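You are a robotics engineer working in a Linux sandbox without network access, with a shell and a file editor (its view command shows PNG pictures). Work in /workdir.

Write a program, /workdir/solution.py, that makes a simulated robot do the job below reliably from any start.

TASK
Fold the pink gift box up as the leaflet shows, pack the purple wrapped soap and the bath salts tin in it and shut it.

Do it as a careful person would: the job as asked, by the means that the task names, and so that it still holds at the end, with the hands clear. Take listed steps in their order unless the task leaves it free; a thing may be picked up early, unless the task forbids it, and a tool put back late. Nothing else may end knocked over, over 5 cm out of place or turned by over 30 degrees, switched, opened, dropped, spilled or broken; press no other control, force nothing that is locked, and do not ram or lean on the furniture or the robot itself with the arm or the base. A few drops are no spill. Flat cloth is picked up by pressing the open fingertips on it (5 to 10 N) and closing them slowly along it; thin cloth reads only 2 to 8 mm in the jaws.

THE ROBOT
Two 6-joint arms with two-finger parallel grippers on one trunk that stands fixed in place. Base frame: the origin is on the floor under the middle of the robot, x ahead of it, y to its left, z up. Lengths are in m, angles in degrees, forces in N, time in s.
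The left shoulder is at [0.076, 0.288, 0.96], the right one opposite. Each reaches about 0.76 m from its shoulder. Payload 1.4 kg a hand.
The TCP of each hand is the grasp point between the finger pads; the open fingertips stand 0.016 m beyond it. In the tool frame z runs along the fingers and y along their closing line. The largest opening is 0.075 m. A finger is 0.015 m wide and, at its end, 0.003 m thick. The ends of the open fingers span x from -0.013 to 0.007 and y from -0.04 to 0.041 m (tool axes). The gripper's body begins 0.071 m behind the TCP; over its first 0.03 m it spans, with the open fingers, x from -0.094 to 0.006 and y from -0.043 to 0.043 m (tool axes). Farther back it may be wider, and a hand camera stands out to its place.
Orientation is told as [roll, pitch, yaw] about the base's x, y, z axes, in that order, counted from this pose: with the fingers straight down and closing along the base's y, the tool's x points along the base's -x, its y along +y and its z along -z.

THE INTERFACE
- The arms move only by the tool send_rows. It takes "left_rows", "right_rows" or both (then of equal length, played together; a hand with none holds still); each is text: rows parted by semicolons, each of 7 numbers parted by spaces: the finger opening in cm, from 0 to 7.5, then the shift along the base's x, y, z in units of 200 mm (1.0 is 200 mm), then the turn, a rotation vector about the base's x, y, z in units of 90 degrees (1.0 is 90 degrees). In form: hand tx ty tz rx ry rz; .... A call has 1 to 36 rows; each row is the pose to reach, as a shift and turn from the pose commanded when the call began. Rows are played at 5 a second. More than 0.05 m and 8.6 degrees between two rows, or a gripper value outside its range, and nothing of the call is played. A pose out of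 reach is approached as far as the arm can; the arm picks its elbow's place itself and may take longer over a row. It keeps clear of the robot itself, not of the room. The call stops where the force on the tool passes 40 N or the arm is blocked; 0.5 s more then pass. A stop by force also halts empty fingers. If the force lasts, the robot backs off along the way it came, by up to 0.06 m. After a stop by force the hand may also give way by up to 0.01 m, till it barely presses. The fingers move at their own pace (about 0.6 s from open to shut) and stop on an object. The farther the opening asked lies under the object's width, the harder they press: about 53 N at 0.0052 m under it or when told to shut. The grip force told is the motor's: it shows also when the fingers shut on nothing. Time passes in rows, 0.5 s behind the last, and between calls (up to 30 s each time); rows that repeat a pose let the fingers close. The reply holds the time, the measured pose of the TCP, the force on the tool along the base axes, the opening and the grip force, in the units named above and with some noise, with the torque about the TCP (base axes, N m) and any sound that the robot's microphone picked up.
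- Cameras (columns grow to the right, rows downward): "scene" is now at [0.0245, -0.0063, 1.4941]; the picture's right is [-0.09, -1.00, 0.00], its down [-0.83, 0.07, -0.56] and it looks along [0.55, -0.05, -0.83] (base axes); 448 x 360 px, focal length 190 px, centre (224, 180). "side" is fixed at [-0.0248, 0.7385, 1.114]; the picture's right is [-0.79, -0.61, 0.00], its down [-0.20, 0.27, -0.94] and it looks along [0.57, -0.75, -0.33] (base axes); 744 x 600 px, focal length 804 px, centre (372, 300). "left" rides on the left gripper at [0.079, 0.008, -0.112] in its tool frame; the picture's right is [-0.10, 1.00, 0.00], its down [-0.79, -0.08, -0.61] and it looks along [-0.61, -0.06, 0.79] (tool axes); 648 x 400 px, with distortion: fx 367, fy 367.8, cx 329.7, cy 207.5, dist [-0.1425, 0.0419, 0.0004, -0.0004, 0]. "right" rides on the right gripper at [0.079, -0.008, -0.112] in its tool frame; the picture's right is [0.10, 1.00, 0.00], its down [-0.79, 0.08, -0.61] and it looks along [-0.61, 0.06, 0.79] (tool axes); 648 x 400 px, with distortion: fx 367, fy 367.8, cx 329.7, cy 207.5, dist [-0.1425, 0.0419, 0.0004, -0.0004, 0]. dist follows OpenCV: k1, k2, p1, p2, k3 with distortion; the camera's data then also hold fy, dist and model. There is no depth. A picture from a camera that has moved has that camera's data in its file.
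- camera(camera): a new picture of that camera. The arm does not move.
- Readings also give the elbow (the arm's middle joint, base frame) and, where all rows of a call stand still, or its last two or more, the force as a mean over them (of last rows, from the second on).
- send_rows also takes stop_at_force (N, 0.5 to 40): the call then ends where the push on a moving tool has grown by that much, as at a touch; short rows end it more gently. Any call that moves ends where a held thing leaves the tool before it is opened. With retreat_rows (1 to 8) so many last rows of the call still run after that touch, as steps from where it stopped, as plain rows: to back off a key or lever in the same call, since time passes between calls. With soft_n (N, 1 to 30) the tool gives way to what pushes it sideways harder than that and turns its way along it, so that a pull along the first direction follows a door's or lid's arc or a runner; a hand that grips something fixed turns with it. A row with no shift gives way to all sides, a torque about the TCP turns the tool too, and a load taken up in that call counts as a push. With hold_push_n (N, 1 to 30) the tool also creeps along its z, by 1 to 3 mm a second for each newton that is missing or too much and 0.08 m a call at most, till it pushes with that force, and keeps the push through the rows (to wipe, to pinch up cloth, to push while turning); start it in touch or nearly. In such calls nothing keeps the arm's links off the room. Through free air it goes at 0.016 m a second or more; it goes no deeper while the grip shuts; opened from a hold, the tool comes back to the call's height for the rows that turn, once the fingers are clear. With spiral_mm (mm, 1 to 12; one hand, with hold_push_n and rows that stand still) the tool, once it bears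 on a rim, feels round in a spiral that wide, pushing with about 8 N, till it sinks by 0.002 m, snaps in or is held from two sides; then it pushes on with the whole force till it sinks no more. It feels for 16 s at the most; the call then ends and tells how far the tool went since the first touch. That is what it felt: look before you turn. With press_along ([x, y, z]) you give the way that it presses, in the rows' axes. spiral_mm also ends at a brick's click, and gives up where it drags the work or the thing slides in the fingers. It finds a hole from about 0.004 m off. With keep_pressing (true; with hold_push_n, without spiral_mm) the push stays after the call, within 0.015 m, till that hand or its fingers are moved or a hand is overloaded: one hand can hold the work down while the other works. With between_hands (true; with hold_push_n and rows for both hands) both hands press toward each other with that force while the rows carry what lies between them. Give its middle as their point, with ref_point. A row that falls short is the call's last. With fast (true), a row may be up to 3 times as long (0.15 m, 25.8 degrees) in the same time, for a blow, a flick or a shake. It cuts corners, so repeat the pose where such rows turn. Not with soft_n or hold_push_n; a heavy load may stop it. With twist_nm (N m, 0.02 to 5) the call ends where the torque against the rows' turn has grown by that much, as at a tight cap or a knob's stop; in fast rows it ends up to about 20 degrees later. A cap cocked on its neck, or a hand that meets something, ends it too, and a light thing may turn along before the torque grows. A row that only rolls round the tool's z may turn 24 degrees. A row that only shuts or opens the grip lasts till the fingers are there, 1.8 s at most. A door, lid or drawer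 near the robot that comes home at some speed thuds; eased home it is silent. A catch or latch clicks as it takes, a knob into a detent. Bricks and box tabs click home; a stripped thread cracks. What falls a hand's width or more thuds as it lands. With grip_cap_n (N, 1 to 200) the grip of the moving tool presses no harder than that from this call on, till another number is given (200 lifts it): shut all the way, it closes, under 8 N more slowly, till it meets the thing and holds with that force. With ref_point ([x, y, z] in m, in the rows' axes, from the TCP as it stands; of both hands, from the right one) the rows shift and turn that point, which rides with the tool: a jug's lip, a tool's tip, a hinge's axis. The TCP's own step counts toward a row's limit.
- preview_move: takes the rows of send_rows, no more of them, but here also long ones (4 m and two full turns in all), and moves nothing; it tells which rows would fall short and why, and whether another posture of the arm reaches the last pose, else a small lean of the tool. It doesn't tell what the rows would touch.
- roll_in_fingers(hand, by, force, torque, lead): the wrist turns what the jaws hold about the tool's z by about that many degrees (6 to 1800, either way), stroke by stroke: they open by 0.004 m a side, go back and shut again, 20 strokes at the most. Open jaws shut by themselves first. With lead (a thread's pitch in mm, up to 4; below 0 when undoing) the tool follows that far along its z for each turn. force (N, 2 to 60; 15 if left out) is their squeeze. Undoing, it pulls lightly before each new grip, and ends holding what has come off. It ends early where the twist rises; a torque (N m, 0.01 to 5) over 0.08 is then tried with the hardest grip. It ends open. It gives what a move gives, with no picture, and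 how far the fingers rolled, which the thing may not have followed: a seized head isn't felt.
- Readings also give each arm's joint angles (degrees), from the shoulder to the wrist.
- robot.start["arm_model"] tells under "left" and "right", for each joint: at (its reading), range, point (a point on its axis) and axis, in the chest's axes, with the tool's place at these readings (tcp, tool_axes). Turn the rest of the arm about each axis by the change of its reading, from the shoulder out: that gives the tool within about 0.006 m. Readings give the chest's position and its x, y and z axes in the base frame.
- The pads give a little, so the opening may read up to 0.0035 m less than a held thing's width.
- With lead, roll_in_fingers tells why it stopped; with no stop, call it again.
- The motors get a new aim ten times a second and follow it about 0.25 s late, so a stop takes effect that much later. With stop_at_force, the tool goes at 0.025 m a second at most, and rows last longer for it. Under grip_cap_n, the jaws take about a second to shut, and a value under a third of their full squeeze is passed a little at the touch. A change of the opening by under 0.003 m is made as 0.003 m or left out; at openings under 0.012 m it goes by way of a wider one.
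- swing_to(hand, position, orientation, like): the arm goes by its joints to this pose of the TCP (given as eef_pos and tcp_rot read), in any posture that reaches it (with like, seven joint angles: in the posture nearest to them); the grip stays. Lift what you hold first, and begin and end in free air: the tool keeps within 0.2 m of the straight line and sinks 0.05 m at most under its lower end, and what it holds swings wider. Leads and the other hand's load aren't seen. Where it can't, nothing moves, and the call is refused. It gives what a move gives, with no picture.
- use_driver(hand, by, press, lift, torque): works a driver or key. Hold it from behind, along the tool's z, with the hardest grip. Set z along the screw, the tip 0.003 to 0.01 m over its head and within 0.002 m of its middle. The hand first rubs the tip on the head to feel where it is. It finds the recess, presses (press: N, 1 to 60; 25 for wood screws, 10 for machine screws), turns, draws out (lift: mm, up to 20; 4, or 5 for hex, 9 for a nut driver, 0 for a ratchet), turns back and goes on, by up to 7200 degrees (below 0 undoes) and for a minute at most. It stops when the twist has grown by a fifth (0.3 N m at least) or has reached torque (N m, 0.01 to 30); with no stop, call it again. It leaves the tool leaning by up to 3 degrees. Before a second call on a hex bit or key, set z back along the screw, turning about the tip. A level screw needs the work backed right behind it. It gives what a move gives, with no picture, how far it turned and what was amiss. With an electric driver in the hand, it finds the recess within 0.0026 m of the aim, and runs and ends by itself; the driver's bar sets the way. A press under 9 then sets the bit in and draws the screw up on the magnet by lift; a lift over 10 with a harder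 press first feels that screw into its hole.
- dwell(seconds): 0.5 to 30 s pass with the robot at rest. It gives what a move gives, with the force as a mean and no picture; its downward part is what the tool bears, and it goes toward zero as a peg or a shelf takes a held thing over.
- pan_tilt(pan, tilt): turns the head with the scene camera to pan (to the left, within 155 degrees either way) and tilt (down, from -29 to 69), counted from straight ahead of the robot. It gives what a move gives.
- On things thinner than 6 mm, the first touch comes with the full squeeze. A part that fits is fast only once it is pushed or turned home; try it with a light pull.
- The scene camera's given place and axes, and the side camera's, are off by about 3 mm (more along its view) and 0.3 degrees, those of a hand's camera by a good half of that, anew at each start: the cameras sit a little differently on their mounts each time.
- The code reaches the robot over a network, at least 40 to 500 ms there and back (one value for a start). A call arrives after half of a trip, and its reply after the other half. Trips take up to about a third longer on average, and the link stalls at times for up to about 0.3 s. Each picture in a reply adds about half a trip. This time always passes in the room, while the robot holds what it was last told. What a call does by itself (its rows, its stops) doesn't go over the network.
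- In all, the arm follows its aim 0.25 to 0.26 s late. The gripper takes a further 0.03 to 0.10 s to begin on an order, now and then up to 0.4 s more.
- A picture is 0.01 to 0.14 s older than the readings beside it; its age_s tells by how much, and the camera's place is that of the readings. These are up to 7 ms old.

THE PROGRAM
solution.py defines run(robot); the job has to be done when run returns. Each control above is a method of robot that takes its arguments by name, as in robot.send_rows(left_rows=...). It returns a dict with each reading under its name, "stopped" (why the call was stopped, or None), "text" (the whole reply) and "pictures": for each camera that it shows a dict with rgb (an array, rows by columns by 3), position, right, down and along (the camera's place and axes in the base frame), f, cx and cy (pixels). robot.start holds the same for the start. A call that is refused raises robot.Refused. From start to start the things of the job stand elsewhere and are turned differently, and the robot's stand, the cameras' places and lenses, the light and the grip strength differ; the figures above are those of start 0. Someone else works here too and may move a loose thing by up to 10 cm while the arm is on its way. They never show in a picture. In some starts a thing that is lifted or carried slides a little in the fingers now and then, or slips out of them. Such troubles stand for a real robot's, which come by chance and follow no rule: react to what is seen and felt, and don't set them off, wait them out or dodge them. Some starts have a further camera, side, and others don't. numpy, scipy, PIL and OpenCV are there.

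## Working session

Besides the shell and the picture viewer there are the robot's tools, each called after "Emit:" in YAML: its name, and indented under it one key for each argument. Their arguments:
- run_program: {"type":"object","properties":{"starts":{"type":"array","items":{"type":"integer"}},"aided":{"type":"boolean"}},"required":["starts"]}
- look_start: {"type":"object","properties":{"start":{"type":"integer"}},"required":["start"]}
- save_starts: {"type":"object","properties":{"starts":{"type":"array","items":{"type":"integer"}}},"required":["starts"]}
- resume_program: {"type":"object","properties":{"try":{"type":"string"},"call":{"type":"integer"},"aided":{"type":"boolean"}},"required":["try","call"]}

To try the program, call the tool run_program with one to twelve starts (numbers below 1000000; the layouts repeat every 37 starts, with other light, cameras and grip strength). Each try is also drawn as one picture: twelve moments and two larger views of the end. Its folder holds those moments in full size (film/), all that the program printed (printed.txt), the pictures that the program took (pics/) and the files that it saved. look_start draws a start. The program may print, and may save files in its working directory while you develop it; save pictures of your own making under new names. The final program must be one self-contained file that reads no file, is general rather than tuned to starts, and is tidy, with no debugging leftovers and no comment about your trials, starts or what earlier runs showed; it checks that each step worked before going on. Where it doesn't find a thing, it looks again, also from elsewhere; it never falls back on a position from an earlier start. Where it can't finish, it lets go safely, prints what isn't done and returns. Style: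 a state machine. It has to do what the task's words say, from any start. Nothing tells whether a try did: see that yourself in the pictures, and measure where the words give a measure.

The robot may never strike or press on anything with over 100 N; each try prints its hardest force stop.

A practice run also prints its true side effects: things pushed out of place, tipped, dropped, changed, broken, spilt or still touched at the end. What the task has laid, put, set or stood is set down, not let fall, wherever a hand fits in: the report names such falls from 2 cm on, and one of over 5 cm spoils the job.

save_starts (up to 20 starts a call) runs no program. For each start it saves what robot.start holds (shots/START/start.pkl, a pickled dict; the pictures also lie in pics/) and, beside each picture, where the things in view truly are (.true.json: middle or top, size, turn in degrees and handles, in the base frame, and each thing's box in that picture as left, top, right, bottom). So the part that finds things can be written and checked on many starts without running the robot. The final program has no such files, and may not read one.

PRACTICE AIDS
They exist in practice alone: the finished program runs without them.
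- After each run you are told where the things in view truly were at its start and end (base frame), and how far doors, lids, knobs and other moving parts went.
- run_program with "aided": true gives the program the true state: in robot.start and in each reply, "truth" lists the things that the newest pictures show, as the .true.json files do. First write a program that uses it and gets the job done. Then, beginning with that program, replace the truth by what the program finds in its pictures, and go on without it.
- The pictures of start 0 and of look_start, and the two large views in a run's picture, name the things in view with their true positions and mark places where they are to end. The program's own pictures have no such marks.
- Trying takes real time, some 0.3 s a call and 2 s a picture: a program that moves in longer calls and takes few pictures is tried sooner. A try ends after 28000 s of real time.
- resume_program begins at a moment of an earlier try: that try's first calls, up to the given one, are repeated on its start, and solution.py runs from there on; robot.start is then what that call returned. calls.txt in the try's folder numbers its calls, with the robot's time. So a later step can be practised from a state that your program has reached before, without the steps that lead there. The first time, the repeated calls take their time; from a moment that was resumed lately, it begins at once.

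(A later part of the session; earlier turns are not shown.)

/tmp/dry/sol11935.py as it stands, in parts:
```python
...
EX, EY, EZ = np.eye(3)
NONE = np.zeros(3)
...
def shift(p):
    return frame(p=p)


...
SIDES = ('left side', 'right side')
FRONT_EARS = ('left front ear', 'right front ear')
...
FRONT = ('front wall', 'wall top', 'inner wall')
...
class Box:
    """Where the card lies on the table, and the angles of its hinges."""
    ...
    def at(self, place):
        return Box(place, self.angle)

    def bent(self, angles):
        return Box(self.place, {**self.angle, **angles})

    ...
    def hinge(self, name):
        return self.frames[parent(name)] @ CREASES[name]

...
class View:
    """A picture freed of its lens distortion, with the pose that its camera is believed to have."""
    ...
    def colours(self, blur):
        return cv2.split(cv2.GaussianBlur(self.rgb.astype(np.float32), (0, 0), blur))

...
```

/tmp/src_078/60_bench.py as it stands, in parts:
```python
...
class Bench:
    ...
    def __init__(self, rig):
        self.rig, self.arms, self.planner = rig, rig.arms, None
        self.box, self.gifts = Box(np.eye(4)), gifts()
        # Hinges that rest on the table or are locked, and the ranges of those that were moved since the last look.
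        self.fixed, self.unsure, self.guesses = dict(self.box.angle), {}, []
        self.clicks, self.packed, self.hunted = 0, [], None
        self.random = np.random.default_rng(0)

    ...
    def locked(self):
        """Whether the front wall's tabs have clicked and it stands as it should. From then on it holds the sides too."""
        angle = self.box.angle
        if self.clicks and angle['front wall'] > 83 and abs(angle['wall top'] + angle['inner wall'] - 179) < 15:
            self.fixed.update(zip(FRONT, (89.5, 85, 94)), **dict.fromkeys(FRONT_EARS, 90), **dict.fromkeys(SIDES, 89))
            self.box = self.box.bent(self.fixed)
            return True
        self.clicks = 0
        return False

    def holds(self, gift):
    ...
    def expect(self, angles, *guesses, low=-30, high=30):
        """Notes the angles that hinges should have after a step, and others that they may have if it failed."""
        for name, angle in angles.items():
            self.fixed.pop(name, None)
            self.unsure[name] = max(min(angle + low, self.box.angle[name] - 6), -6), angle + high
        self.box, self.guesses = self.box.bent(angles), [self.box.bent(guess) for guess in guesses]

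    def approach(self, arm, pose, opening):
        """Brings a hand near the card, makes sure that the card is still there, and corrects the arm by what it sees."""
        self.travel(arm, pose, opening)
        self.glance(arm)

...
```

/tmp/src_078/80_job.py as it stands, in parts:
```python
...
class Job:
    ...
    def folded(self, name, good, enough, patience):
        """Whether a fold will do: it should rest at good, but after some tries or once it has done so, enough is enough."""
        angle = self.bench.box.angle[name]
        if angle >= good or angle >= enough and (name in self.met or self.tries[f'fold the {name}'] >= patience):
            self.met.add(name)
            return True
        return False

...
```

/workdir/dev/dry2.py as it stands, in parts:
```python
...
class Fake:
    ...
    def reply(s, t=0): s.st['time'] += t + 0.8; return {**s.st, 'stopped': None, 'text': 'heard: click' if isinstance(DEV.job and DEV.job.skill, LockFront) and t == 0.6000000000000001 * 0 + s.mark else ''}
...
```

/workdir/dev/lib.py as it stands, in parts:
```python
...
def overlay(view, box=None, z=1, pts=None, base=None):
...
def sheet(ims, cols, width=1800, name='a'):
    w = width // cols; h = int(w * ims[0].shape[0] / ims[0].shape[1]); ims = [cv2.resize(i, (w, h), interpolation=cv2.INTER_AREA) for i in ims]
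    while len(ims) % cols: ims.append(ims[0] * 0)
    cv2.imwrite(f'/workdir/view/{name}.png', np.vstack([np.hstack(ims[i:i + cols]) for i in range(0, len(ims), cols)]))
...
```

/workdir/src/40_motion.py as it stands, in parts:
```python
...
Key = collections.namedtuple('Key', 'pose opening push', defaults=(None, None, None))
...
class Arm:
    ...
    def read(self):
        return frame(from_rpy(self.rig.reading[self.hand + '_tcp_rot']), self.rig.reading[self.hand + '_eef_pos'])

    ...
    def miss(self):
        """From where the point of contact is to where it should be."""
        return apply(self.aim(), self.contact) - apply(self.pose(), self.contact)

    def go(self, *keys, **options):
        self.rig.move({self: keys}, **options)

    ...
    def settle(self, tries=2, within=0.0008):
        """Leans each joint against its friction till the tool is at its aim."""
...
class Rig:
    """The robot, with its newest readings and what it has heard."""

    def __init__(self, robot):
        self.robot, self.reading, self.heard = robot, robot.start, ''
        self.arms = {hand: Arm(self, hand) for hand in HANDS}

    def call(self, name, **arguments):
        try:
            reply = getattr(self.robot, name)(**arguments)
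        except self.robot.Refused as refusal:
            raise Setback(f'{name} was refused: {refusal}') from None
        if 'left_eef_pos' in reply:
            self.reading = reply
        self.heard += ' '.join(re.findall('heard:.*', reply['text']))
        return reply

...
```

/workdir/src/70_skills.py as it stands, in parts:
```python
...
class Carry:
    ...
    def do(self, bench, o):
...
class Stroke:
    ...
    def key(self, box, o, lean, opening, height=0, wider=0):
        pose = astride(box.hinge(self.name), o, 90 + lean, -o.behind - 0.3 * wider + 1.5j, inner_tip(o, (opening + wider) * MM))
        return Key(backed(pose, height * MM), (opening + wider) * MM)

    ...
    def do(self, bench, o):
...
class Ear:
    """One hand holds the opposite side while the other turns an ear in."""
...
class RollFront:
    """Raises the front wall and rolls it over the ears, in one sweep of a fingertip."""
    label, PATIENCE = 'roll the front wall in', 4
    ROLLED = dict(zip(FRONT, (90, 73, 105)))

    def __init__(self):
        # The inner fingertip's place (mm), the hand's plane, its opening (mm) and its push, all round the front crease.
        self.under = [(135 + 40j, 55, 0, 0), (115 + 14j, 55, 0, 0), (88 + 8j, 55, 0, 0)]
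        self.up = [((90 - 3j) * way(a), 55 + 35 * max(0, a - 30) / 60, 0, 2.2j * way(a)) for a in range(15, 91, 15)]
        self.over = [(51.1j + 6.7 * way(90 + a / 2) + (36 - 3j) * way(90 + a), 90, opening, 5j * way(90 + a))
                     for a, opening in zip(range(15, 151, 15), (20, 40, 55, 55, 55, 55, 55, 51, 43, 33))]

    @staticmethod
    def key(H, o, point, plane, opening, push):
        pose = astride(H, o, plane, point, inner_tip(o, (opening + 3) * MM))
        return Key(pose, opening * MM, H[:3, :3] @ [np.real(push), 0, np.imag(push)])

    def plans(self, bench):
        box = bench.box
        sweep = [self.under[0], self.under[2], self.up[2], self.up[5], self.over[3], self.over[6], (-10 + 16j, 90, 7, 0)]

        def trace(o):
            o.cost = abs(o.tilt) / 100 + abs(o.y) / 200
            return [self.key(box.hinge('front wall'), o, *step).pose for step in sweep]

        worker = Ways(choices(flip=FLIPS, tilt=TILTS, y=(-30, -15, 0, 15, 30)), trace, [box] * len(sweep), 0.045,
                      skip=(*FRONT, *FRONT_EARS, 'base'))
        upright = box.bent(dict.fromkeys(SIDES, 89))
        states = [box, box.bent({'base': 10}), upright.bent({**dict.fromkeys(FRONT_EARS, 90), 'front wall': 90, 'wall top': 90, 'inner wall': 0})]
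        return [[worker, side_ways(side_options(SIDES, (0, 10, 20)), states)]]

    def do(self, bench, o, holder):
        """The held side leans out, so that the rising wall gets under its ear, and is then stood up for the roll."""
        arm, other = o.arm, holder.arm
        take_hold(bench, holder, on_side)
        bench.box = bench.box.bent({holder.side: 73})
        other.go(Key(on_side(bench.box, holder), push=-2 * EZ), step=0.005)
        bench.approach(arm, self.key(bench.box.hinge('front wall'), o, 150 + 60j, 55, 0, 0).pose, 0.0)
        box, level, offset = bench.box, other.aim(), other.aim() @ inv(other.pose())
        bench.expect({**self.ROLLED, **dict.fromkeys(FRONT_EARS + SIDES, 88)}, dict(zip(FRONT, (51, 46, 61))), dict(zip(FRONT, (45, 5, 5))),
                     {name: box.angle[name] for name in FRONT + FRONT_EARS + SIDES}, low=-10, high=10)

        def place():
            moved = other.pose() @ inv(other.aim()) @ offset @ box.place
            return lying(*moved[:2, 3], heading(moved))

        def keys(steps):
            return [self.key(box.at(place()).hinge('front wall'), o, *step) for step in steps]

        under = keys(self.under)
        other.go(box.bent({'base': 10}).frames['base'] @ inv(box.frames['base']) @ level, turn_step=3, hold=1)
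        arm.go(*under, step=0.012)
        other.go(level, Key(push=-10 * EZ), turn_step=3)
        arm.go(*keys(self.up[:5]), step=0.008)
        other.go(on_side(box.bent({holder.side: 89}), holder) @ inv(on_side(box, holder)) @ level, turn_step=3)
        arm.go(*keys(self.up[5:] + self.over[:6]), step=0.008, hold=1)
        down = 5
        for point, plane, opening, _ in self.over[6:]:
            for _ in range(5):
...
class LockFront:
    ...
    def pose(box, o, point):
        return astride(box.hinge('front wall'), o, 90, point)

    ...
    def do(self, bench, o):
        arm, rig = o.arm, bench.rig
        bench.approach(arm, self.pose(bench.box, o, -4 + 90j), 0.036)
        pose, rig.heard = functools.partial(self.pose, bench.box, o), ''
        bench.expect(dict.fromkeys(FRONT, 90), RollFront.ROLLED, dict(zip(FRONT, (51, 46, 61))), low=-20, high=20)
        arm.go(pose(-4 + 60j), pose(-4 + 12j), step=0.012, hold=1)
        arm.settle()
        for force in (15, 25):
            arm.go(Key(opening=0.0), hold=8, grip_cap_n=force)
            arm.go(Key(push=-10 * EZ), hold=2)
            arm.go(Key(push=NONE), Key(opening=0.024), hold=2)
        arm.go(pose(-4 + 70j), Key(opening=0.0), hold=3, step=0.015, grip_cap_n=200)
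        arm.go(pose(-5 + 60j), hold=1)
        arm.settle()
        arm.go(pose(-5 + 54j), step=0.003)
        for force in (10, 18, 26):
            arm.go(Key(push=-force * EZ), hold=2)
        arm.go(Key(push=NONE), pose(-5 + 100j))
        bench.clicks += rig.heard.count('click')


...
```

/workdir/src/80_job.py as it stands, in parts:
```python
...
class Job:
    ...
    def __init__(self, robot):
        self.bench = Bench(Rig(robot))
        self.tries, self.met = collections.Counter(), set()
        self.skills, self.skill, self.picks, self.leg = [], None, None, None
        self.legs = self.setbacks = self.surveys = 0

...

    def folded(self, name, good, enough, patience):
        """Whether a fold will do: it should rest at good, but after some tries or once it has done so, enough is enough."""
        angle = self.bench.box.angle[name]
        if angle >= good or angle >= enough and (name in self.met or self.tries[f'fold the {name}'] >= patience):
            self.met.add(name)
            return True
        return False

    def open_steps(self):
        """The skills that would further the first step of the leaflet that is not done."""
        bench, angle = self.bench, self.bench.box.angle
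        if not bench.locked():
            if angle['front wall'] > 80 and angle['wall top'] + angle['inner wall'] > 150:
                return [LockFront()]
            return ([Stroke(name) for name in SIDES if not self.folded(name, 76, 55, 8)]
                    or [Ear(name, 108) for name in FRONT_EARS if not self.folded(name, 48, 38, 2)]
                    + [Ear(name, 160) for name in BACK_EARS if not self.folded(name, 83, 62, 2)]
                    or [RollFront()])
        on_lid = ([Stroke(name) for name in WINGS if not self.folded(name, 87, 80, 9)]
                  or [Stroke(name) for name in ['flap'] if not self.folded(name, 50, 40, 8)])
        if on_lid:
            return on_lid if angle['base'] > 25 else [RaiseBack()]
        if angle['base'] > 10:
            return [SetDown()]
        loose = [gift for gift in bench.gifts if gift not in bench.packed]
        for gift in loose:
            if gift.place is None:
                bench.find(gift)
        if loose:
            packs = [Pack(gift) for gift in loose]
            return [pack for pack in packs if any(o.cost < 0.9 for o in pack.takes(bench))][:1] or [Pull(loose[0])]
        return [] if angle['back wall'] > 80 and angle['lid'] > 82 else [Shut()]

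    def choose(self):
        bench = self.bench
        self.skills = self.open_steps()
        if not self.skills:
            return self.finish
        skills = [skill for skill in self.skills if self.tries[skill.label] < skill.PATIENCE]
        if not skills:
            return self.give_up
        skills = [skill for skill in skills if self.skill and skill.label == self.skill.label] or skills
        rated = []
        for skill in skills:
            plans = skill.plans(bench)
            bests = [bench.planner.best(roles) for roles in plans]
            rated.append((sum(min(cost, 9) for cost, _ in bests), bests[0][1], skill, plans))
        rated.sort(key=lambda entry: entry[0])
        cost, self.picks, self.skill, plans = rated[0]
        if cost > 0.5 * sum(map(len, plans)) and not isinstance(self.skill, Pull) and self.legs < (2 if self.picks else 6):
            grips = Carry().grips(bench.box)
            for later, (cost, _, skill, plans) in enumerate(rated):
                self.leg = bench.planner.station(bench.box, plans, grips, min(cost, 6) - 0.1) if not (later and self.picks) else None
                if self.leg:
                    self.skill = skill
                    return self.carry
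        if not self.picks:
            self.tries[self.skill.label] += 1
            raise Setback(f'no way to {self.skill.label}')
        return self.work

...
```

```bash
cd /workdir; python3 - <<'EOF'
import re
def sub(path, old, new, count=1):
    s = open(path).read()
    assert s.count(old) >= 1, (path, old)
    open(path, 'w').write(s.replace(old, new, count))

sub('src/60_bench.py', '''        """Whether the front wall's tabs have clicked and it stands as it should. From then on it holds the sides too."""
        angle = self.box.angle
        if self.clicks and angle['front wall'] > 83 and abs(angle['wall top'] + angle['inner wall'] - 179) < 15:
            self.fixed.update(zip(FRONT, (89.5, 85, 94)), **dict.fromkeys(FRONT_EARS, 90), **dict.fromkeys(SIDES, 89))
            self.box = self.box.bent(self.fixed)
            return True
        self.clicks = 0
        return False
''', '''        """Whether the front wall stands and both its tabs have clicked, or it has borne pressing thrice. It then holds the sides too."""
        if self.box.angle['front wall'] < 80:
            self.rig.clicks = self.pressed = 0
        if self.rig.clicks + self.pressed < 3 or not self.pressed:
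            return False
        self.fixed.update(zip(FRONT, (89.5, 86, 93)), **dict.fromkeys(FRONT_EARS, 90), **dict.fromkeys(SIDES, 89))
        self.box = self.box.bent(self.fixed)
        return True
''')
sub('src/60_bench.py', "self.clicks, self.packed, self.hunted = 0, [], None", "self.pressed, self.packed, self.hunted = 0, [], None")
sub('src/40_motion.py', '"""The robot, with its newest readings and what it has heard."""', '"""The robot, with its newest readings and a count of the clicks that it has heard."""')
sub('src/40_motion.py', "self.robot, self.reading, self.heard = robot, robot.start, ''", "self.robot, self.reading, self.clicks = robot, robot.start, 0")
sub('src/40_motion.py', "self.heard += ' '.join(re.findall('heard:.*', reply['text']))", "self.clicks += ' '.join(re.findall('heard:.*', reply['text'])).count('click')")
sub('src/80_job.py', "if angle['front wall'] > 80 and angle['wall top'] + angle['inner wall'] > 150:", "if angle['front wall'] >= 80:")
sub('src/70_skills.py', '''        arm, rig = o.arm, bench.rig
        bench.approach(arm, self.pose(bench.box, o, -4 + 90j), 0.036)
        pose, rig.heard = functools.partial(self.pose, bench.box, o), ''
        bench.expect(dict.fromkeys(FRONT, 90), RollFront.ROLLED, dict(zip(FRONT, (51, 46, 61))), low=-20, high=20)
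        arm.go(pose(-4 + 60j), pose(-4 + 12j), step=0.012, hold=1)
        arm.settle()
        for force in (15, 25):
            arm.go(Key(opening=0.0), hold=8, grip_cap_n=force)
            arm.go(Key(push=-10 * EZ), hold=2)
            arm.go(Key(push=NONE), Key(opening=0.024), hold=2)
        arm.go(pose(-4 + 70j), Key(opening=0.0), hold=3, step=0.015, grip_cap_n=200)
        arm.go(pose(-5 + 60j), hold=1)
        arm.settle()
        arm.go(pose(-5 + 54j), step=0.003)
        for force in (10, 18, 26):
            arm.go(Key(push=-force * EZ), hold=2)
        arm.go(Key(push=NONE), pose(-5 + 100j))
        bench.clicks += rig.heard.count('click')
''', '''        def pose(point):
            return self.pose(bench.box, o, point)

        arm = o.arm
        bench.approach(arm, pose(-4 + 90j), 0.036)
        bench.expect(dict.fromkeys(FRONT, 90), RollFront.ROLLED, RollFront.SPRUNG, low=-20, high=20)
        arm.go(pose(-4 + 60j), pose(-3.4 + 12j), step=0.012, hold=1)
        arm.settle()
        for force in (15, 25):
            arm.go(Key(opening=0.0), hold=8, grip_cap_n=force)
            arm.go(Key(push=-10 * EZ), hold=2)
            felt = -arm.miss() @ bench.box.place[:3, 1] * bench.box.place[:3, 1]
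            arm.go(Key(push=NONE), Key(opening=0.024), hold=2)
        bench.box = bench.box.at(shift(felt) @ bench.box.place)
        arm.go(pose(-4 + 70j), Key(opening=0.0), hold=3, step=0.015, grip_cap_n=200)
        arm.go(pose(-5.5 + 57j), step=0.005, hold=1)
        arm.settle()
        arm.go(pose(-5.5 + 53j), step=0.003)
        for force in (10, 20, 28):
            arm.go(Key(push=-force * EZ), hold=2)
        arm.go(Key(push=NONE), pose(-5.5 + 100j))
        bench.pressed += 1
''')
sub('src/70_skills.py', "    ROLLED = dict(zip(FRONT, (90, 73, 105)))\n", "    ROLLED, SPRUNG = dict(zip(FRONT, (90, 73, 105))), dict(zip(FRONT, (51, 46, 61)))\n")
sub('src/70_skills.py', "88)}, dict(zip(FRONT, (51, 46, 61))), dict(zip(FRONT, (45, 5, 5))),", "88)}, self.SPRUNG, dict(zip(FRONT, (45, 5, 5))),")
sub('src/70_skills.py', "        self.under = [(135 + 40j, 55, 0, 0), (115 + 14j, 55, 0, 0), (88 + 8j, 55, 0, 0)]", "        self.under = [(150 + 60j, 55, 0, 0), (135 + 40j, 55, 0, 0), (115 + 14j, 55, 0, 0), (88 + 8j, 55, 0, 0)]")
sub('src/70_skills.py', "sweep = [self.under[0], self.under[2], self.up[2]", "sweep = [self.under[0], self.under[3], self.up[2]")
sub('src/70_skills.py', "self.key(bench.box.hinge('front wall'), o, 150 + 60j, 55, 0, 0).pose, 0.0)", "self.key(bench.box.hinge('front wall'), o, *self.under[0]).pose, 0.0)")
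sub('src/70_skills.py', "under = keys(self.under)\n", "under = keys(self.under[1:])\n")

sub('src/80_job.py', '''    def folded(self, name, good, enough, patience):
        """Whether a fold will do: it should rest at good, but after some tries or once it has done so, enough is enough."""
        angle = self.bench.box.angle[name]
        if angle >= good or angle >= enough and (name in self.met or self.tries[f'fold the {name}'] >= patience):
            self.met.add(name)
            return True
        return False
''', '''    def folded(self, name, good, fair, least, patience):
        """Whether a fold will do. It should rest at good. Fair is enough once a try adds nothing, and least when tries are spent."""
        angle, label = self.bench.box.angle[name], f'fold the {name}'
        stalled = label in self.before and angle < self.before[label].angle[name] + 2
        if angle >= (least if name in self.met or self.tries[label] >= patience else fair if stalled else good):
            self.met.add(name)
            return True
        return False
''')
sub('src/80_job.py', "self.tries, self.met = collections.Counter(), set()", "self.tries, self.before, self.met = collections.Counter(), {}, set()")
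sub('src/80_job.py', "        self.tries[self.skill.label] += 1\n        self.skill.do(", "        self.tries[self.skill.label] += 1\n        self.before[self.skill.label] = self.bench.box\n        self.skill.do(")
sub('src/80_job.py', "self.folded(name, 76, 55, 8)", "self.folded(name, 75, 66, 55, 8)")
sub('src/80_job.py', "[Ear(name, 108) for name in FRONT_EARS if not self.folded(name, 48, 38, 2)]", "[Ear(name, 118) for name in FRONT_EARS if not self.folded(name, 52, 46, 38, 2)]")
sub('src/80_job.py', "self.folded(name, 83, 62, 2)", "self.folded(name, 83, 75, 62, 2)")
sub('src/80_job.py', "self.folded(name, 87, 80, 9)", "self.folded(name, 87, 83, 80, 9)")
sub('src/80_job.py', "self.folded(name, 50, 40, 8)", "self.folded(name, 50, 45, 40, 8)")
EOF
cat src/30_vision.py; grep -n "flap=1[01]" runs/086_start24/out.txt | head -5
```

```text
# ---------------------------------------------------------------- fitting the card to pictures

class View:
    """A picture freed of its lens distortion, with the pose that its camera is believed to have."""

    def __init__(self, picture, pose):
        rgb, self.pose, self.f = picture['rgb'], pose, picture['f']
        centre = np.array([picture['cx'], picture['cy']]) - 0.5
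        lens = np.array([[self.f, 0, centre[0]], [0, picture.get('fy', self.f), centre[1]], [0, 0, 1]])
        border = np.array([48, 24]) * ('dist' in picture)
        self.centre, self.size = centre + border, np.array(rgb.shape[1::-1]) + 2 * border
        plain = np.array([[self.f, 0, self.centre[0]], [0, self.f, self.centre[1]], [0, 0, 1]])
        maps = cv2.initUndistortRectifyMap(lens, np.array(picture.get('dist', np.zeros(5)), float), None, plain,
                                           tuple(map(int, self.size)), cv2.CV_32FC1)
        self.rgb = cv2.remap(rgb, *maps, cv2.INTER_LINEAR, borderMode=cv2.BORDER_REPLICATE)
        self.clear = cv2.remap(np.pad(np.ones(np.subtract(rgb.shape[:2], 6), np.uint8), 3), *maps, cv2.INTER_NEAREST)
        r, g, b = self.colours(0.7)
        # Where the light burns the card out it is white, not pink.
        white, dark, purple = np.maximum(b - 205, 0), np.maximum(60 - r, 0), np.maximum(b - r - 20, 0)
        self.pink = np.clip(r + b - 2 * g + 0.8 * white - 0.5 * dark - 6 * purple, -25, 70)

    def colours(self, blur):
        return cv2.split(cv2.GaussianBlur(self.rgb.astype(np.float32), (0, 0), blur))

    def project(self, points):
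        """Pixels and depths."""
        p = apply(inv(self.pose), points)
        return p[..., :2] / np.maximum(p[..., 2:], 0.01) * self.f + self.centre, p[..., 2]

    def rays(self, pixels):
        return np.c_[(pixels - self.centre) / self.f, np.ones(len(pixels))] @ self.pose[:3, :3].T

    def on_level(self, pixels, z):
        rays = self.rays(pixels)
        return self.pose[:3, 3] + rays * ((z - self.pose[2, 3]) / np.minimum(rays[:, 2:], -1e-3))

    @staticmethod
    def read(image, pixels):
        rows = np.asarray(pixels, np.float32).reshape(-1, pixels.shape[-2], 2)
        if not rows.size:
            return np.zeros(pixels.shape[:-1], image.dtype)
        parts = [cv2.remap(image, rows[i:i + 30000], None, cv2.INTER_LINEAR) for i in range(0, len(rows), 30000)]
        return np.concatenate(parts).reshape(pixels.shape[:-1])

    def hide(self, points, margin=5):
        """Leaves out the part of the picture that a convex thing with these points covers."""
        pixels, depth = self.project(points)
        if (depth > 0.02).sum() > 2:
            hull = cv2.convexHull(np.clip(pixels[depth > 0.02], -3000, 3000).astype(np.int32))
            cv2.fillConvexPoly(self.clear, hull, 0)
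            cv2.polylines(self.clear, [hull], True, 0, 2 * margin)

    def edges(self, box, every=1):
        """The rim points at which this view should see pink end, each with the way out of the pink."""
        eye, R = self.pose[:3, 3], box.stack[RIM.panel[::every], :3, :3]
        up, out = np.r_[R[:, :, 2], -R[:, :, 2]], np.tile(np.einsum('nij,nj->ni', R, RIM.out[::every]), (2, 1))
        points = np.tile(box.rim[::every], (2, 1)) + up * HALF_CARD * MM
        pixels, depth = self.project(points)
        facing = np.maximum(np.sum(up * (eye - points), 1), np.sum(out * (eye - points), 1)) > 0
        i = np.flatnonzero(facing & (depth > 0.04) & (self.read(self.clear, pixels) > 0))
        along = self.project(points[i] + MM * np.cross(up[i], out[i]))[0] - pixels[i]
        scale = np.linalg.norm(along, axis=1) + 1e-9
        across = along[:, ::-1] * [1, -1] / scale[:, None]
        near, pink = (v.reshape(4, -1) for v in box.cast(eye, self.rays(np.vstack([pixels[i] + d * across for d in (-1, 1, -6, 6)]))))
        keep = (pink[0] != pink[1]) & (pink[2] != pink[3]) & (near[:2].max(0) * (depth[i] - 0.004) < 1) & (scale * depth[i] > 0.25 * MM * self.f)
        i, across = i[keep], (across * np.where(pink[:1].T, 1, -1))[keep]
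        return SimpleNamespace(point=points[i], pixel=pixels[i], depth=depth[i], across=across,
                               panel=np.tile(RIM.panel[::every], 2)[i],
                               length=np.tile(RIM.length[::every], 2)[i] * scale[keep] * every / MM)

    def steps(self, edges, reach):
        """Offsets across the edges, and by how much the pink drops at each."""
        offsets = np.arange(-reach - 1.5, reach + 1.51, 0.5)
        line = edges.pixel[:, None] + offsets[:, None] * edges.across[:, None]
        along = edges.across[:, None, ::-1] * [1, -1]
        pink = np.mean([self.read(self.pink, line + t * along) for t in (-4, -2, 0, 2, 4)], 0)
        seen = self.read(self.clear, line)
        drop = (pink[:, :-6] + pink[:, 1:-5] - pink[:, 5:-1] - pink[:, 6:]) / 2
        return offsets[3:-3], drop * seen[:, :-6] * seen[:, 6:]

    def odds(self):
        """From -1 where there is no card to 1 where there is."""
        return np.clip((cv2.GaussianBlur(self.pink, (0, 0), 1.2) - 17) / 12, -1, 1) * self.clear

    def agreement(self, box, every=2):
        """Pixels of the card's edges that the picture bears out, less those that it does not, plus pink covered."""
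        edges = self.edges(box, every)
        offsets, drop = self.steps(edges, 2.5)
        found = (np.minimum(drop / 28, 1) * (1 - (offsets / 4) ** 2)).max(1, initial=0)
        grid = np.mgrid[4:self.size[0]:8, 4:self.size[1]:8].reshape(2, -1).T
        grid = grid[self.clear[grid[:, 1], grid[:, 0]] > 0]
        pink = box.cast(self.pose[:3, 3], self.rays(grid))[1]
        return edges.length @ (found - 0.4) + 2.5 * self.odds[grid[pink, 1], grid[pink, 0]].sum()


def search(views, images, points, weights, place, reach, swing, step=0.012, turn_step=8.0):
    """The place near a given one at which the weighted points gather the most of the images."""
    x, y, yaw = *place[:2, 3], heading(place)
    for _ in range(3):
        xs, ys, yaws = (c + np.arange(-np.ceil(r / s), np.ceil(r / s) + 1) * s for c, r, s in (
            (x, np.ravel(reach)[0], step), (y, np.ravel(reach)[-1], step), (yaw, swing, turn_step)))
        spots = np.array([(a, b, 0) for a in xs for b in ys])[:, None]
        scores = np.array([sum(view.read(image, view.project(apply(lying(0, 0, a, place[2, 3]), points) + spots)[0])
                               for view, image in zip(views, images)) @ weights for a in yaws])
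        i, j = np.unravel_index(scores.argmax(), scores.shape)
        x, y, yaw = *spots[j, 0, :2], yaws[i]
        reach, swing, step, turn_step = step, min(swing, turn_step), step / 3, turn_step / 3
    return lying(x, y, yaw, place[2, 3]), scores.max() / np.abs(weights).sum()


def relocate(views, box, reach, swing, steps=(0.01, 6), skip=()):
    """Finds the box, folded as it is, after it has moved."""
    keep = ~np.isin(RIM.panel, [PANELS.index(name) for name in skip])
    inward = np.einsum('nij,nj->ni', box.stack[RIM.panel, :3, :3], RIM.out) * 0.004
    points = apply(inv(box.place), (box.rim - inward)[keep])[::4]
    images = [np.minimum(view.odds, 2 * view.odds) for view in views]
    return box.at(search(views, images, points, np.ones(len(points)), box.place, reach, swing, *steps)[0])


OWN = 3 + len(PANELS)


def sensitivity(view, box, e):
    """How far each edge point moves across its edge (pixels) with the box's place, its hinges and the view's pose."""
    H = np.array([box.hinge(name) for name in PANELS])
    slope = np.c_[e.across * view.f, -np.sum(e.across * (e.pixel - view.centre), 1)] / e.depth[:, None] @ view.pose[:3, :3].T
    moments = np.cross(e.point[:, None] - H[:, :3, 3], slope[:, None])
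    return np.c_[slope[:, :2], np.cross(e.point - box.place[:3, 3], slope)[:, 2],
                 -np.einsum('nki,ki->nk', moments, H[:, :3, 1]) * CARRIES[e.panel],
                 -slope, -np.cross(e.point - view.pose[:3, 3], slope)]


def spreads(slide, hinges, wobble, views=1):
    return np.r_[slide, slide, slide / 0.15, np.radians([hinges[name] for name in PANELS]),
                 np.tile(np.repeat([wobble[0], np.radians(wobble[1])], 3), views)]


def foreseen(view, box, wobble):
    """The information that a view would give on the box's place and hinges, and its number of edge points."""
    J = sensitivity(view, box, view.edges(box, 2))
    N = J.T @ J + np.diag(spreads(np.inf, dict.fromkeys(PANELS, np.inf), wobble) ** -2.0)
    return N[:OWN, :OWN] - N[:OWN, OWN:] @ np.linalg.solve(N[OWN:, OWN:], N[OWN:, :OWN]), 2 * len(J)


def refine(views, box, slide, hinges, wobble, reaches=(14, 8, 5, 3)):
    """Fits the box's place, its hinges and the views' poses to the edges in the views.

    slide (m), hinges (degrees per panel) and wobble (m and degrees) say how far these may be off. The result
    holds the box, corrected copies of the views, how many edge points were found and which panels were not.
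    """
    views, spread = [copy.copy(view) for view in views], spreads(slide, hinges, wobble, len(views))
    prior, total = np.diag(spread ** -2.0), np.zeros(len(spread))
    for reach in reaches:
        rows, drops, panels = [], [], []
        for v, view in enumerate(views):
            e = view.edges(box)
            offsets, drop = view.steps(e, reach)
            J = np.zeros((len(drop), len(spread)))
            J[:, np.r_[:OWN, OWN + 6 * v:OWN + 6 * v + 6]] = sensitivity(view, box, e)
            rows.append(J), drops.append(drop), panels.append(e.panel)
        J, drop, panels, step = np.vstack(rows), np.vstack(drops), np.concatenate(panels), np.zeros(len(spread))
        peak = np.pad((drop[:, 1:-1] >= drop[:, :-2]) & (drop[:, 1:-1] > drop[:, 2:]), ((0, 0), (1, 1)))
        strength, each = peak * np.clip(drop / 25 - 0.25, 0, 1), np.arange(len(drop))
        for window in np.geomspace(reach, max(0.8, reach / 4), 6):
            match = strength / (1 + ((offsets - (J @ step)[:, None]) / window) ** 2) ** 2
            j = np.clip(match.argmax(1), 1, len(offsets) - 2)
            a, b, c = (drop[each, j + d] for d in (-1, 0, 1))
            target = offsets[j] + 0.5 * np.clip(0.5 * (a - c) / np.minimum(a - 2 * b + c, -1e-6), -1, 1)
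            weighted = J.T * match[each, j] / (1.5 * window) ** 2
            normal = weighted @ J + prior
            step = np.linalg.solve(normal, weighted @ target - prior @ total)
        total += step
        box = Box(lying(*box.place[:2, 3] + step[:2], heading(box.place) + np.degrees(step[2])),
                  {name: box.angle[name] + d for name, d in zip(PANELS, np.degrees(step[3:OWN]))})
        for view, d in zip(views, step[OWN:].reshape(-1, 6)):
            view.pose = shift(d[:3]) @ about(view.pose[:3, 3], d[3:]) @ view.pose
    found, covariance = (strength[each, j] > 0.2) & (np.abs(target - J @ step) < 1.5), np.linalg.inv(normal)
    hits, tries = np.bincount(panels, found, len(PANELS)), np.bincount(panels, minlength=len(PANELS))
    return SimpleNamespace(box=box, views=views, count=found.sum(), expected=len(found), covariance=covariance,
                           share=found.sum() / max(len(found), 1), score=sum(view.agreement(box) for view in views),
                           doubt=dict(zip(PANELS, np.degrees(np.sqrt(np.diag(covariance)[3:OWN])))),
                           missed=[name for name, hit, n in zip(PANELS, hits, tries) if hit < 0.45 * n - 3])


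def scan(views, box, name, low, high):
    """The box with one hinge at the angle that agrees best with the views."""
    trials = [box.bent({name: angle}) for angle in np.arange(low, high + 1, 3.0)]
    return max(trials, key=lambda trial: sum(view.agreement(trial) for view in views))


174:[159 t507 c27]   explain 1 n 98/132 share 0.74 score 4829 missed ['flap'] | 358,358,722 yaw 106.5 flap=119 rs=80 ls=76
175:[161 t514 c28]   explain 2 n 235/292 share 0.80 score 9741 missed ['flap'] | 359,358,722 yaw 106.4 flap=118 rs=78 ls=76
176:[163 t517 c30]   explain 3 n 325/429 share 0.76 score 14047 missed ['flap'] | 358,358,721 yaw 106.3 flap=118 rs=78 ls=76
177:[166 t529 c33]   explain 4 n 431/565 share 0.76 score 17597 missed ['flap'] | 359,358,722 yaw 106.2 flap=117 rs=78 ls=76
178:[166 t529 c33] SEEN  359,358,721 yaw 106.2 flap=117 rs=78 ls=76
```

```bash
cd /workdir; cat dev/lib.py; ls dev; sed -n 168,182p runs/086_start24/out.txt | cut -c1-160
```

```text
import glob, pickle, json, sys, time, os
for _f in sorted(glob.glob('/workdir/src/[1-8]*.py')): exec(compile(open(_f).read(), _f, 'exec'))
np.set_printoptions(precision=3, suppress=True, linewidth=200)
def fm(v): return ','.join(str(int(round(x))) for x in v)
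def overlay(view, box=None, z=1, pts=None, base=None):
    im = (view.rgb[..., ::-1] if base is None else base).copy(); im[view.clear == 0] = im[view.clear == 0] // 2 + [60, 30, 0]
    im = cv2.resize(im, None, fx=z, fy=z, interpolation=cv2.INTER_CUBIC)
    if box is not None:
        e = view.edges(box); off, drop = view.steps(e, 1.5); ok = drop.max(1, initial=0) > 11
        for u, o in zip(e.pixel, ok): cv2.circle(im, tuple(int(x * 8) for x in (u + 0.5) * z - 0.5), 9, (0, 170, 0) if o else (255, 0, 0), -1, cv2.LINE_AA, 3)
    if pts is not None:
        for u in view.project(pts)[0]: cv2.circle(im, tuple(int(x * 8) for x in (u + 0.5) * z - 0.5), 9, (0, 0, 255), -1, cv2.LINE_AA, 3)
    return im
def sheet(ims, cols, width=1800, name='a'):
    w = width // cols; h = int(w * ims[0].shape[0] / ims[0].shape[1]); ims = [cv2.resize(i, (w, h), interpolation=cv2.INTER_AREA) for i in ims]
    while len(ims) % cols: ims.append(ims[0] * 0)
    cv2.imwrite(f'/workdir/view/{name}.png', np.vstack([np.hstack(ims[i:i + cols]) for i in range(0, len(ims), cols)]))
def short(n): return n.replace('pink gift box ', '').replace('lid wing', 'wing').replace('lid flap', 'flap')
def angles(A): return ' '.join(f"{''.join(w[0] for w in k.split()) if ' ' in k else k}={v:.0f}" for k, v in A.items() if abs(v) > 1.5)
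armmodel.py
base.py
body.py
box.py
build.py
cal.pkl
dry.py
dry2.py
e1.py
e10.py
e11.py
e12.py
e13.py
e14.py
e15.py
e16.py
e17.py
e18.py
e19.py
e2.py
e20.py
e21.py
e22.py
e23.py
e24.py
e25.py
e26.py
e27.py
e28.py
e29.py
e3.py
e30.py
e31.py
e32.py
e33.py
e34.py
e35.py
e36.py
e37.py
e38.py
e39.py
e4.py
e40.py
e41.py
e42.py
e43.py
e44.py
e45.py
e46.py
e5.py
e6.py
e7.py
e8.py
e9.py
f1.py
flatfit.py
layouts.pkl
lib.py
lib0.py
log.sh
mk.sh
ops.py
out.sh
part.sh
plan.py
prim.py
rect.py
rob.py
sheet.py
t1.py
t10.py
t2.py
t3.py
t4.py
t5.py
t6.py
t7.py
t8.py
t9.py
top.py
trace.py
v1.py
v2.py
v3.py
v4.py
x1.py
x2.py
x3.py
x4.py
x5.py
[153 t476 c26]     pin_down:1614 l miss 1,0,1 w 74.1 push 0,0,0 F -1,0,1 364,353,722 yaw 106.0 tilt 0 rs=78 ls=76
[154 t479 c26]     pin_down:1617 l miss 2,-1,4 w 73.7 push -1,4,-23 F 1,-3,23 364,353,721 yaw 106.0 tilt 0 rs=78 ls=76
[154 t479 c26]    down    a= 75.8 lean  -0.0 w 73.7 g 0.0 pin -50,-13,-2 out 24,-13,-2 card 6,4,0 F 3,1,23 cmd 38
[155 t483 c26]     do:1645 l miss 1,0,3 w 39.7 push -1,4,-23 F 0,-4,23 364,353,721 yaw 106.0 tilt 0 rs=78 ls=128
[155 t483 c26]    top 137 a=128.5 lean  19.5 w 39.7 g 0.0 pin -50,-13,-2 out -13,-13,12 card 6,4,0 F 4,-1,23 cmd 52
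[157 t503 c26]     do:1655 l miss 1,-2,1 w 73.5 push 0,0,0 F -1,-1,-2 363,355,722 yaw 106.0 tilt 0 rs=78 ls=76
[159 t507 c27]   explain 1 n 98/132 share 0.74 score 4829 missed ['flap'] | 358,358,722 yaw 106.5 flap=119 rs=80 ls=76
[161 t514 c28]   explain 2 n 235/292 share 0.80 score 9741 missed ['flap'] | 359,358,722 yaw 106.4 flap=118 rs=78 ls=76
[163 t517 c30]   explain 3 n 325/429 share 0.76 score 14047 missed ['flap'] | 358,358,721 yaw 106.3 flap=118 rs=78 ls=76
[166 t529 c33]   explain 4 n 431/565 share 0.76 score 17597 missed ['flap'] | 359,358,722 yaw 106.2 flap=117 rs=78 ls=76
[166 t529 c33] SEEN  359,358,721 yaw 106.2 flap=117 rs=78 ls=76
[166 t529 c33] TRUE  363,355,722 yaw 106.0 tilt 0 rs=78 ls=76
[166 t529 c33] == WORK fold the left side left flip=1 tilt=0 y=-12 dip=0 most=20 behind=49.87 cost=0.04
[168 t534 c33]   glance n 66/78 share 0.85 score 4272 missed [] view [ 0.2 -0.2  0.1 -0.1  0.   0.1] box 0,0
[169 t537 c33]     pin_down:1614 l miss 1,0,1 w 74.8 push 0,0,0 F 0,0,1 363,355,722 yaw 106.0 tilt 0 rs=78 ls=76
```

```bash
cd /workdir; cat > dev/show.py <<'EOF'
"""show.py RUN CALL kind : overlay of the fit on the views"""
exec(open('/workdir/dev/lib.py').read())
def load(run, call, kind='look'):
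    d = pickle.load(open(glob.glob(f'/workdir/runs/{run}/v_{int(call):04d}_{kind}.pkl')[0], 'rb'))
    views = []
    for v in d['views']:
        u = View.__new__(View); u.pose, u.f, u.centre, u.size = v['pose'], v['f'], v['centre'], v['size']
        u.clear = cv2.imdecode(v['clear'], 0); u.rgb = np.ascontiguousarray(cv2.imdecode(v['jpg'], 1)[..., ::-1])
        r, g, b = u.colours(0.7); white, dark, purple = np.maximum(b - 205, 0), np.maximum(60 - r, 0), np.maximum(b - r - 20, 0)
        u.pink = np.clip(r + b - 2 * g + 0.8 * white - 0.5 * dark - 6 * purple, -25, 70); views.append(u)
    return d, views
if __name__ == '__main__':
    ims = []
    for spec in sys.argv[2:]:
        call, _, kind = spec.partition(':')
        d, views = load(sys.argv[1], call, kind or 'look')
        for v, p in zip(views, d['fit'][2]): v.pose = p
        ims += [overlay(v, Box(*d['fit'][:2])) for v in views]
    sheet(ims, min(2, len(ims)), 1400 if len(ims) > 1 else 800)
EOF
export OMP_NUM_THREADS=1; python3 dev/show.py 086_start24 166
```

```text
(no output)
```

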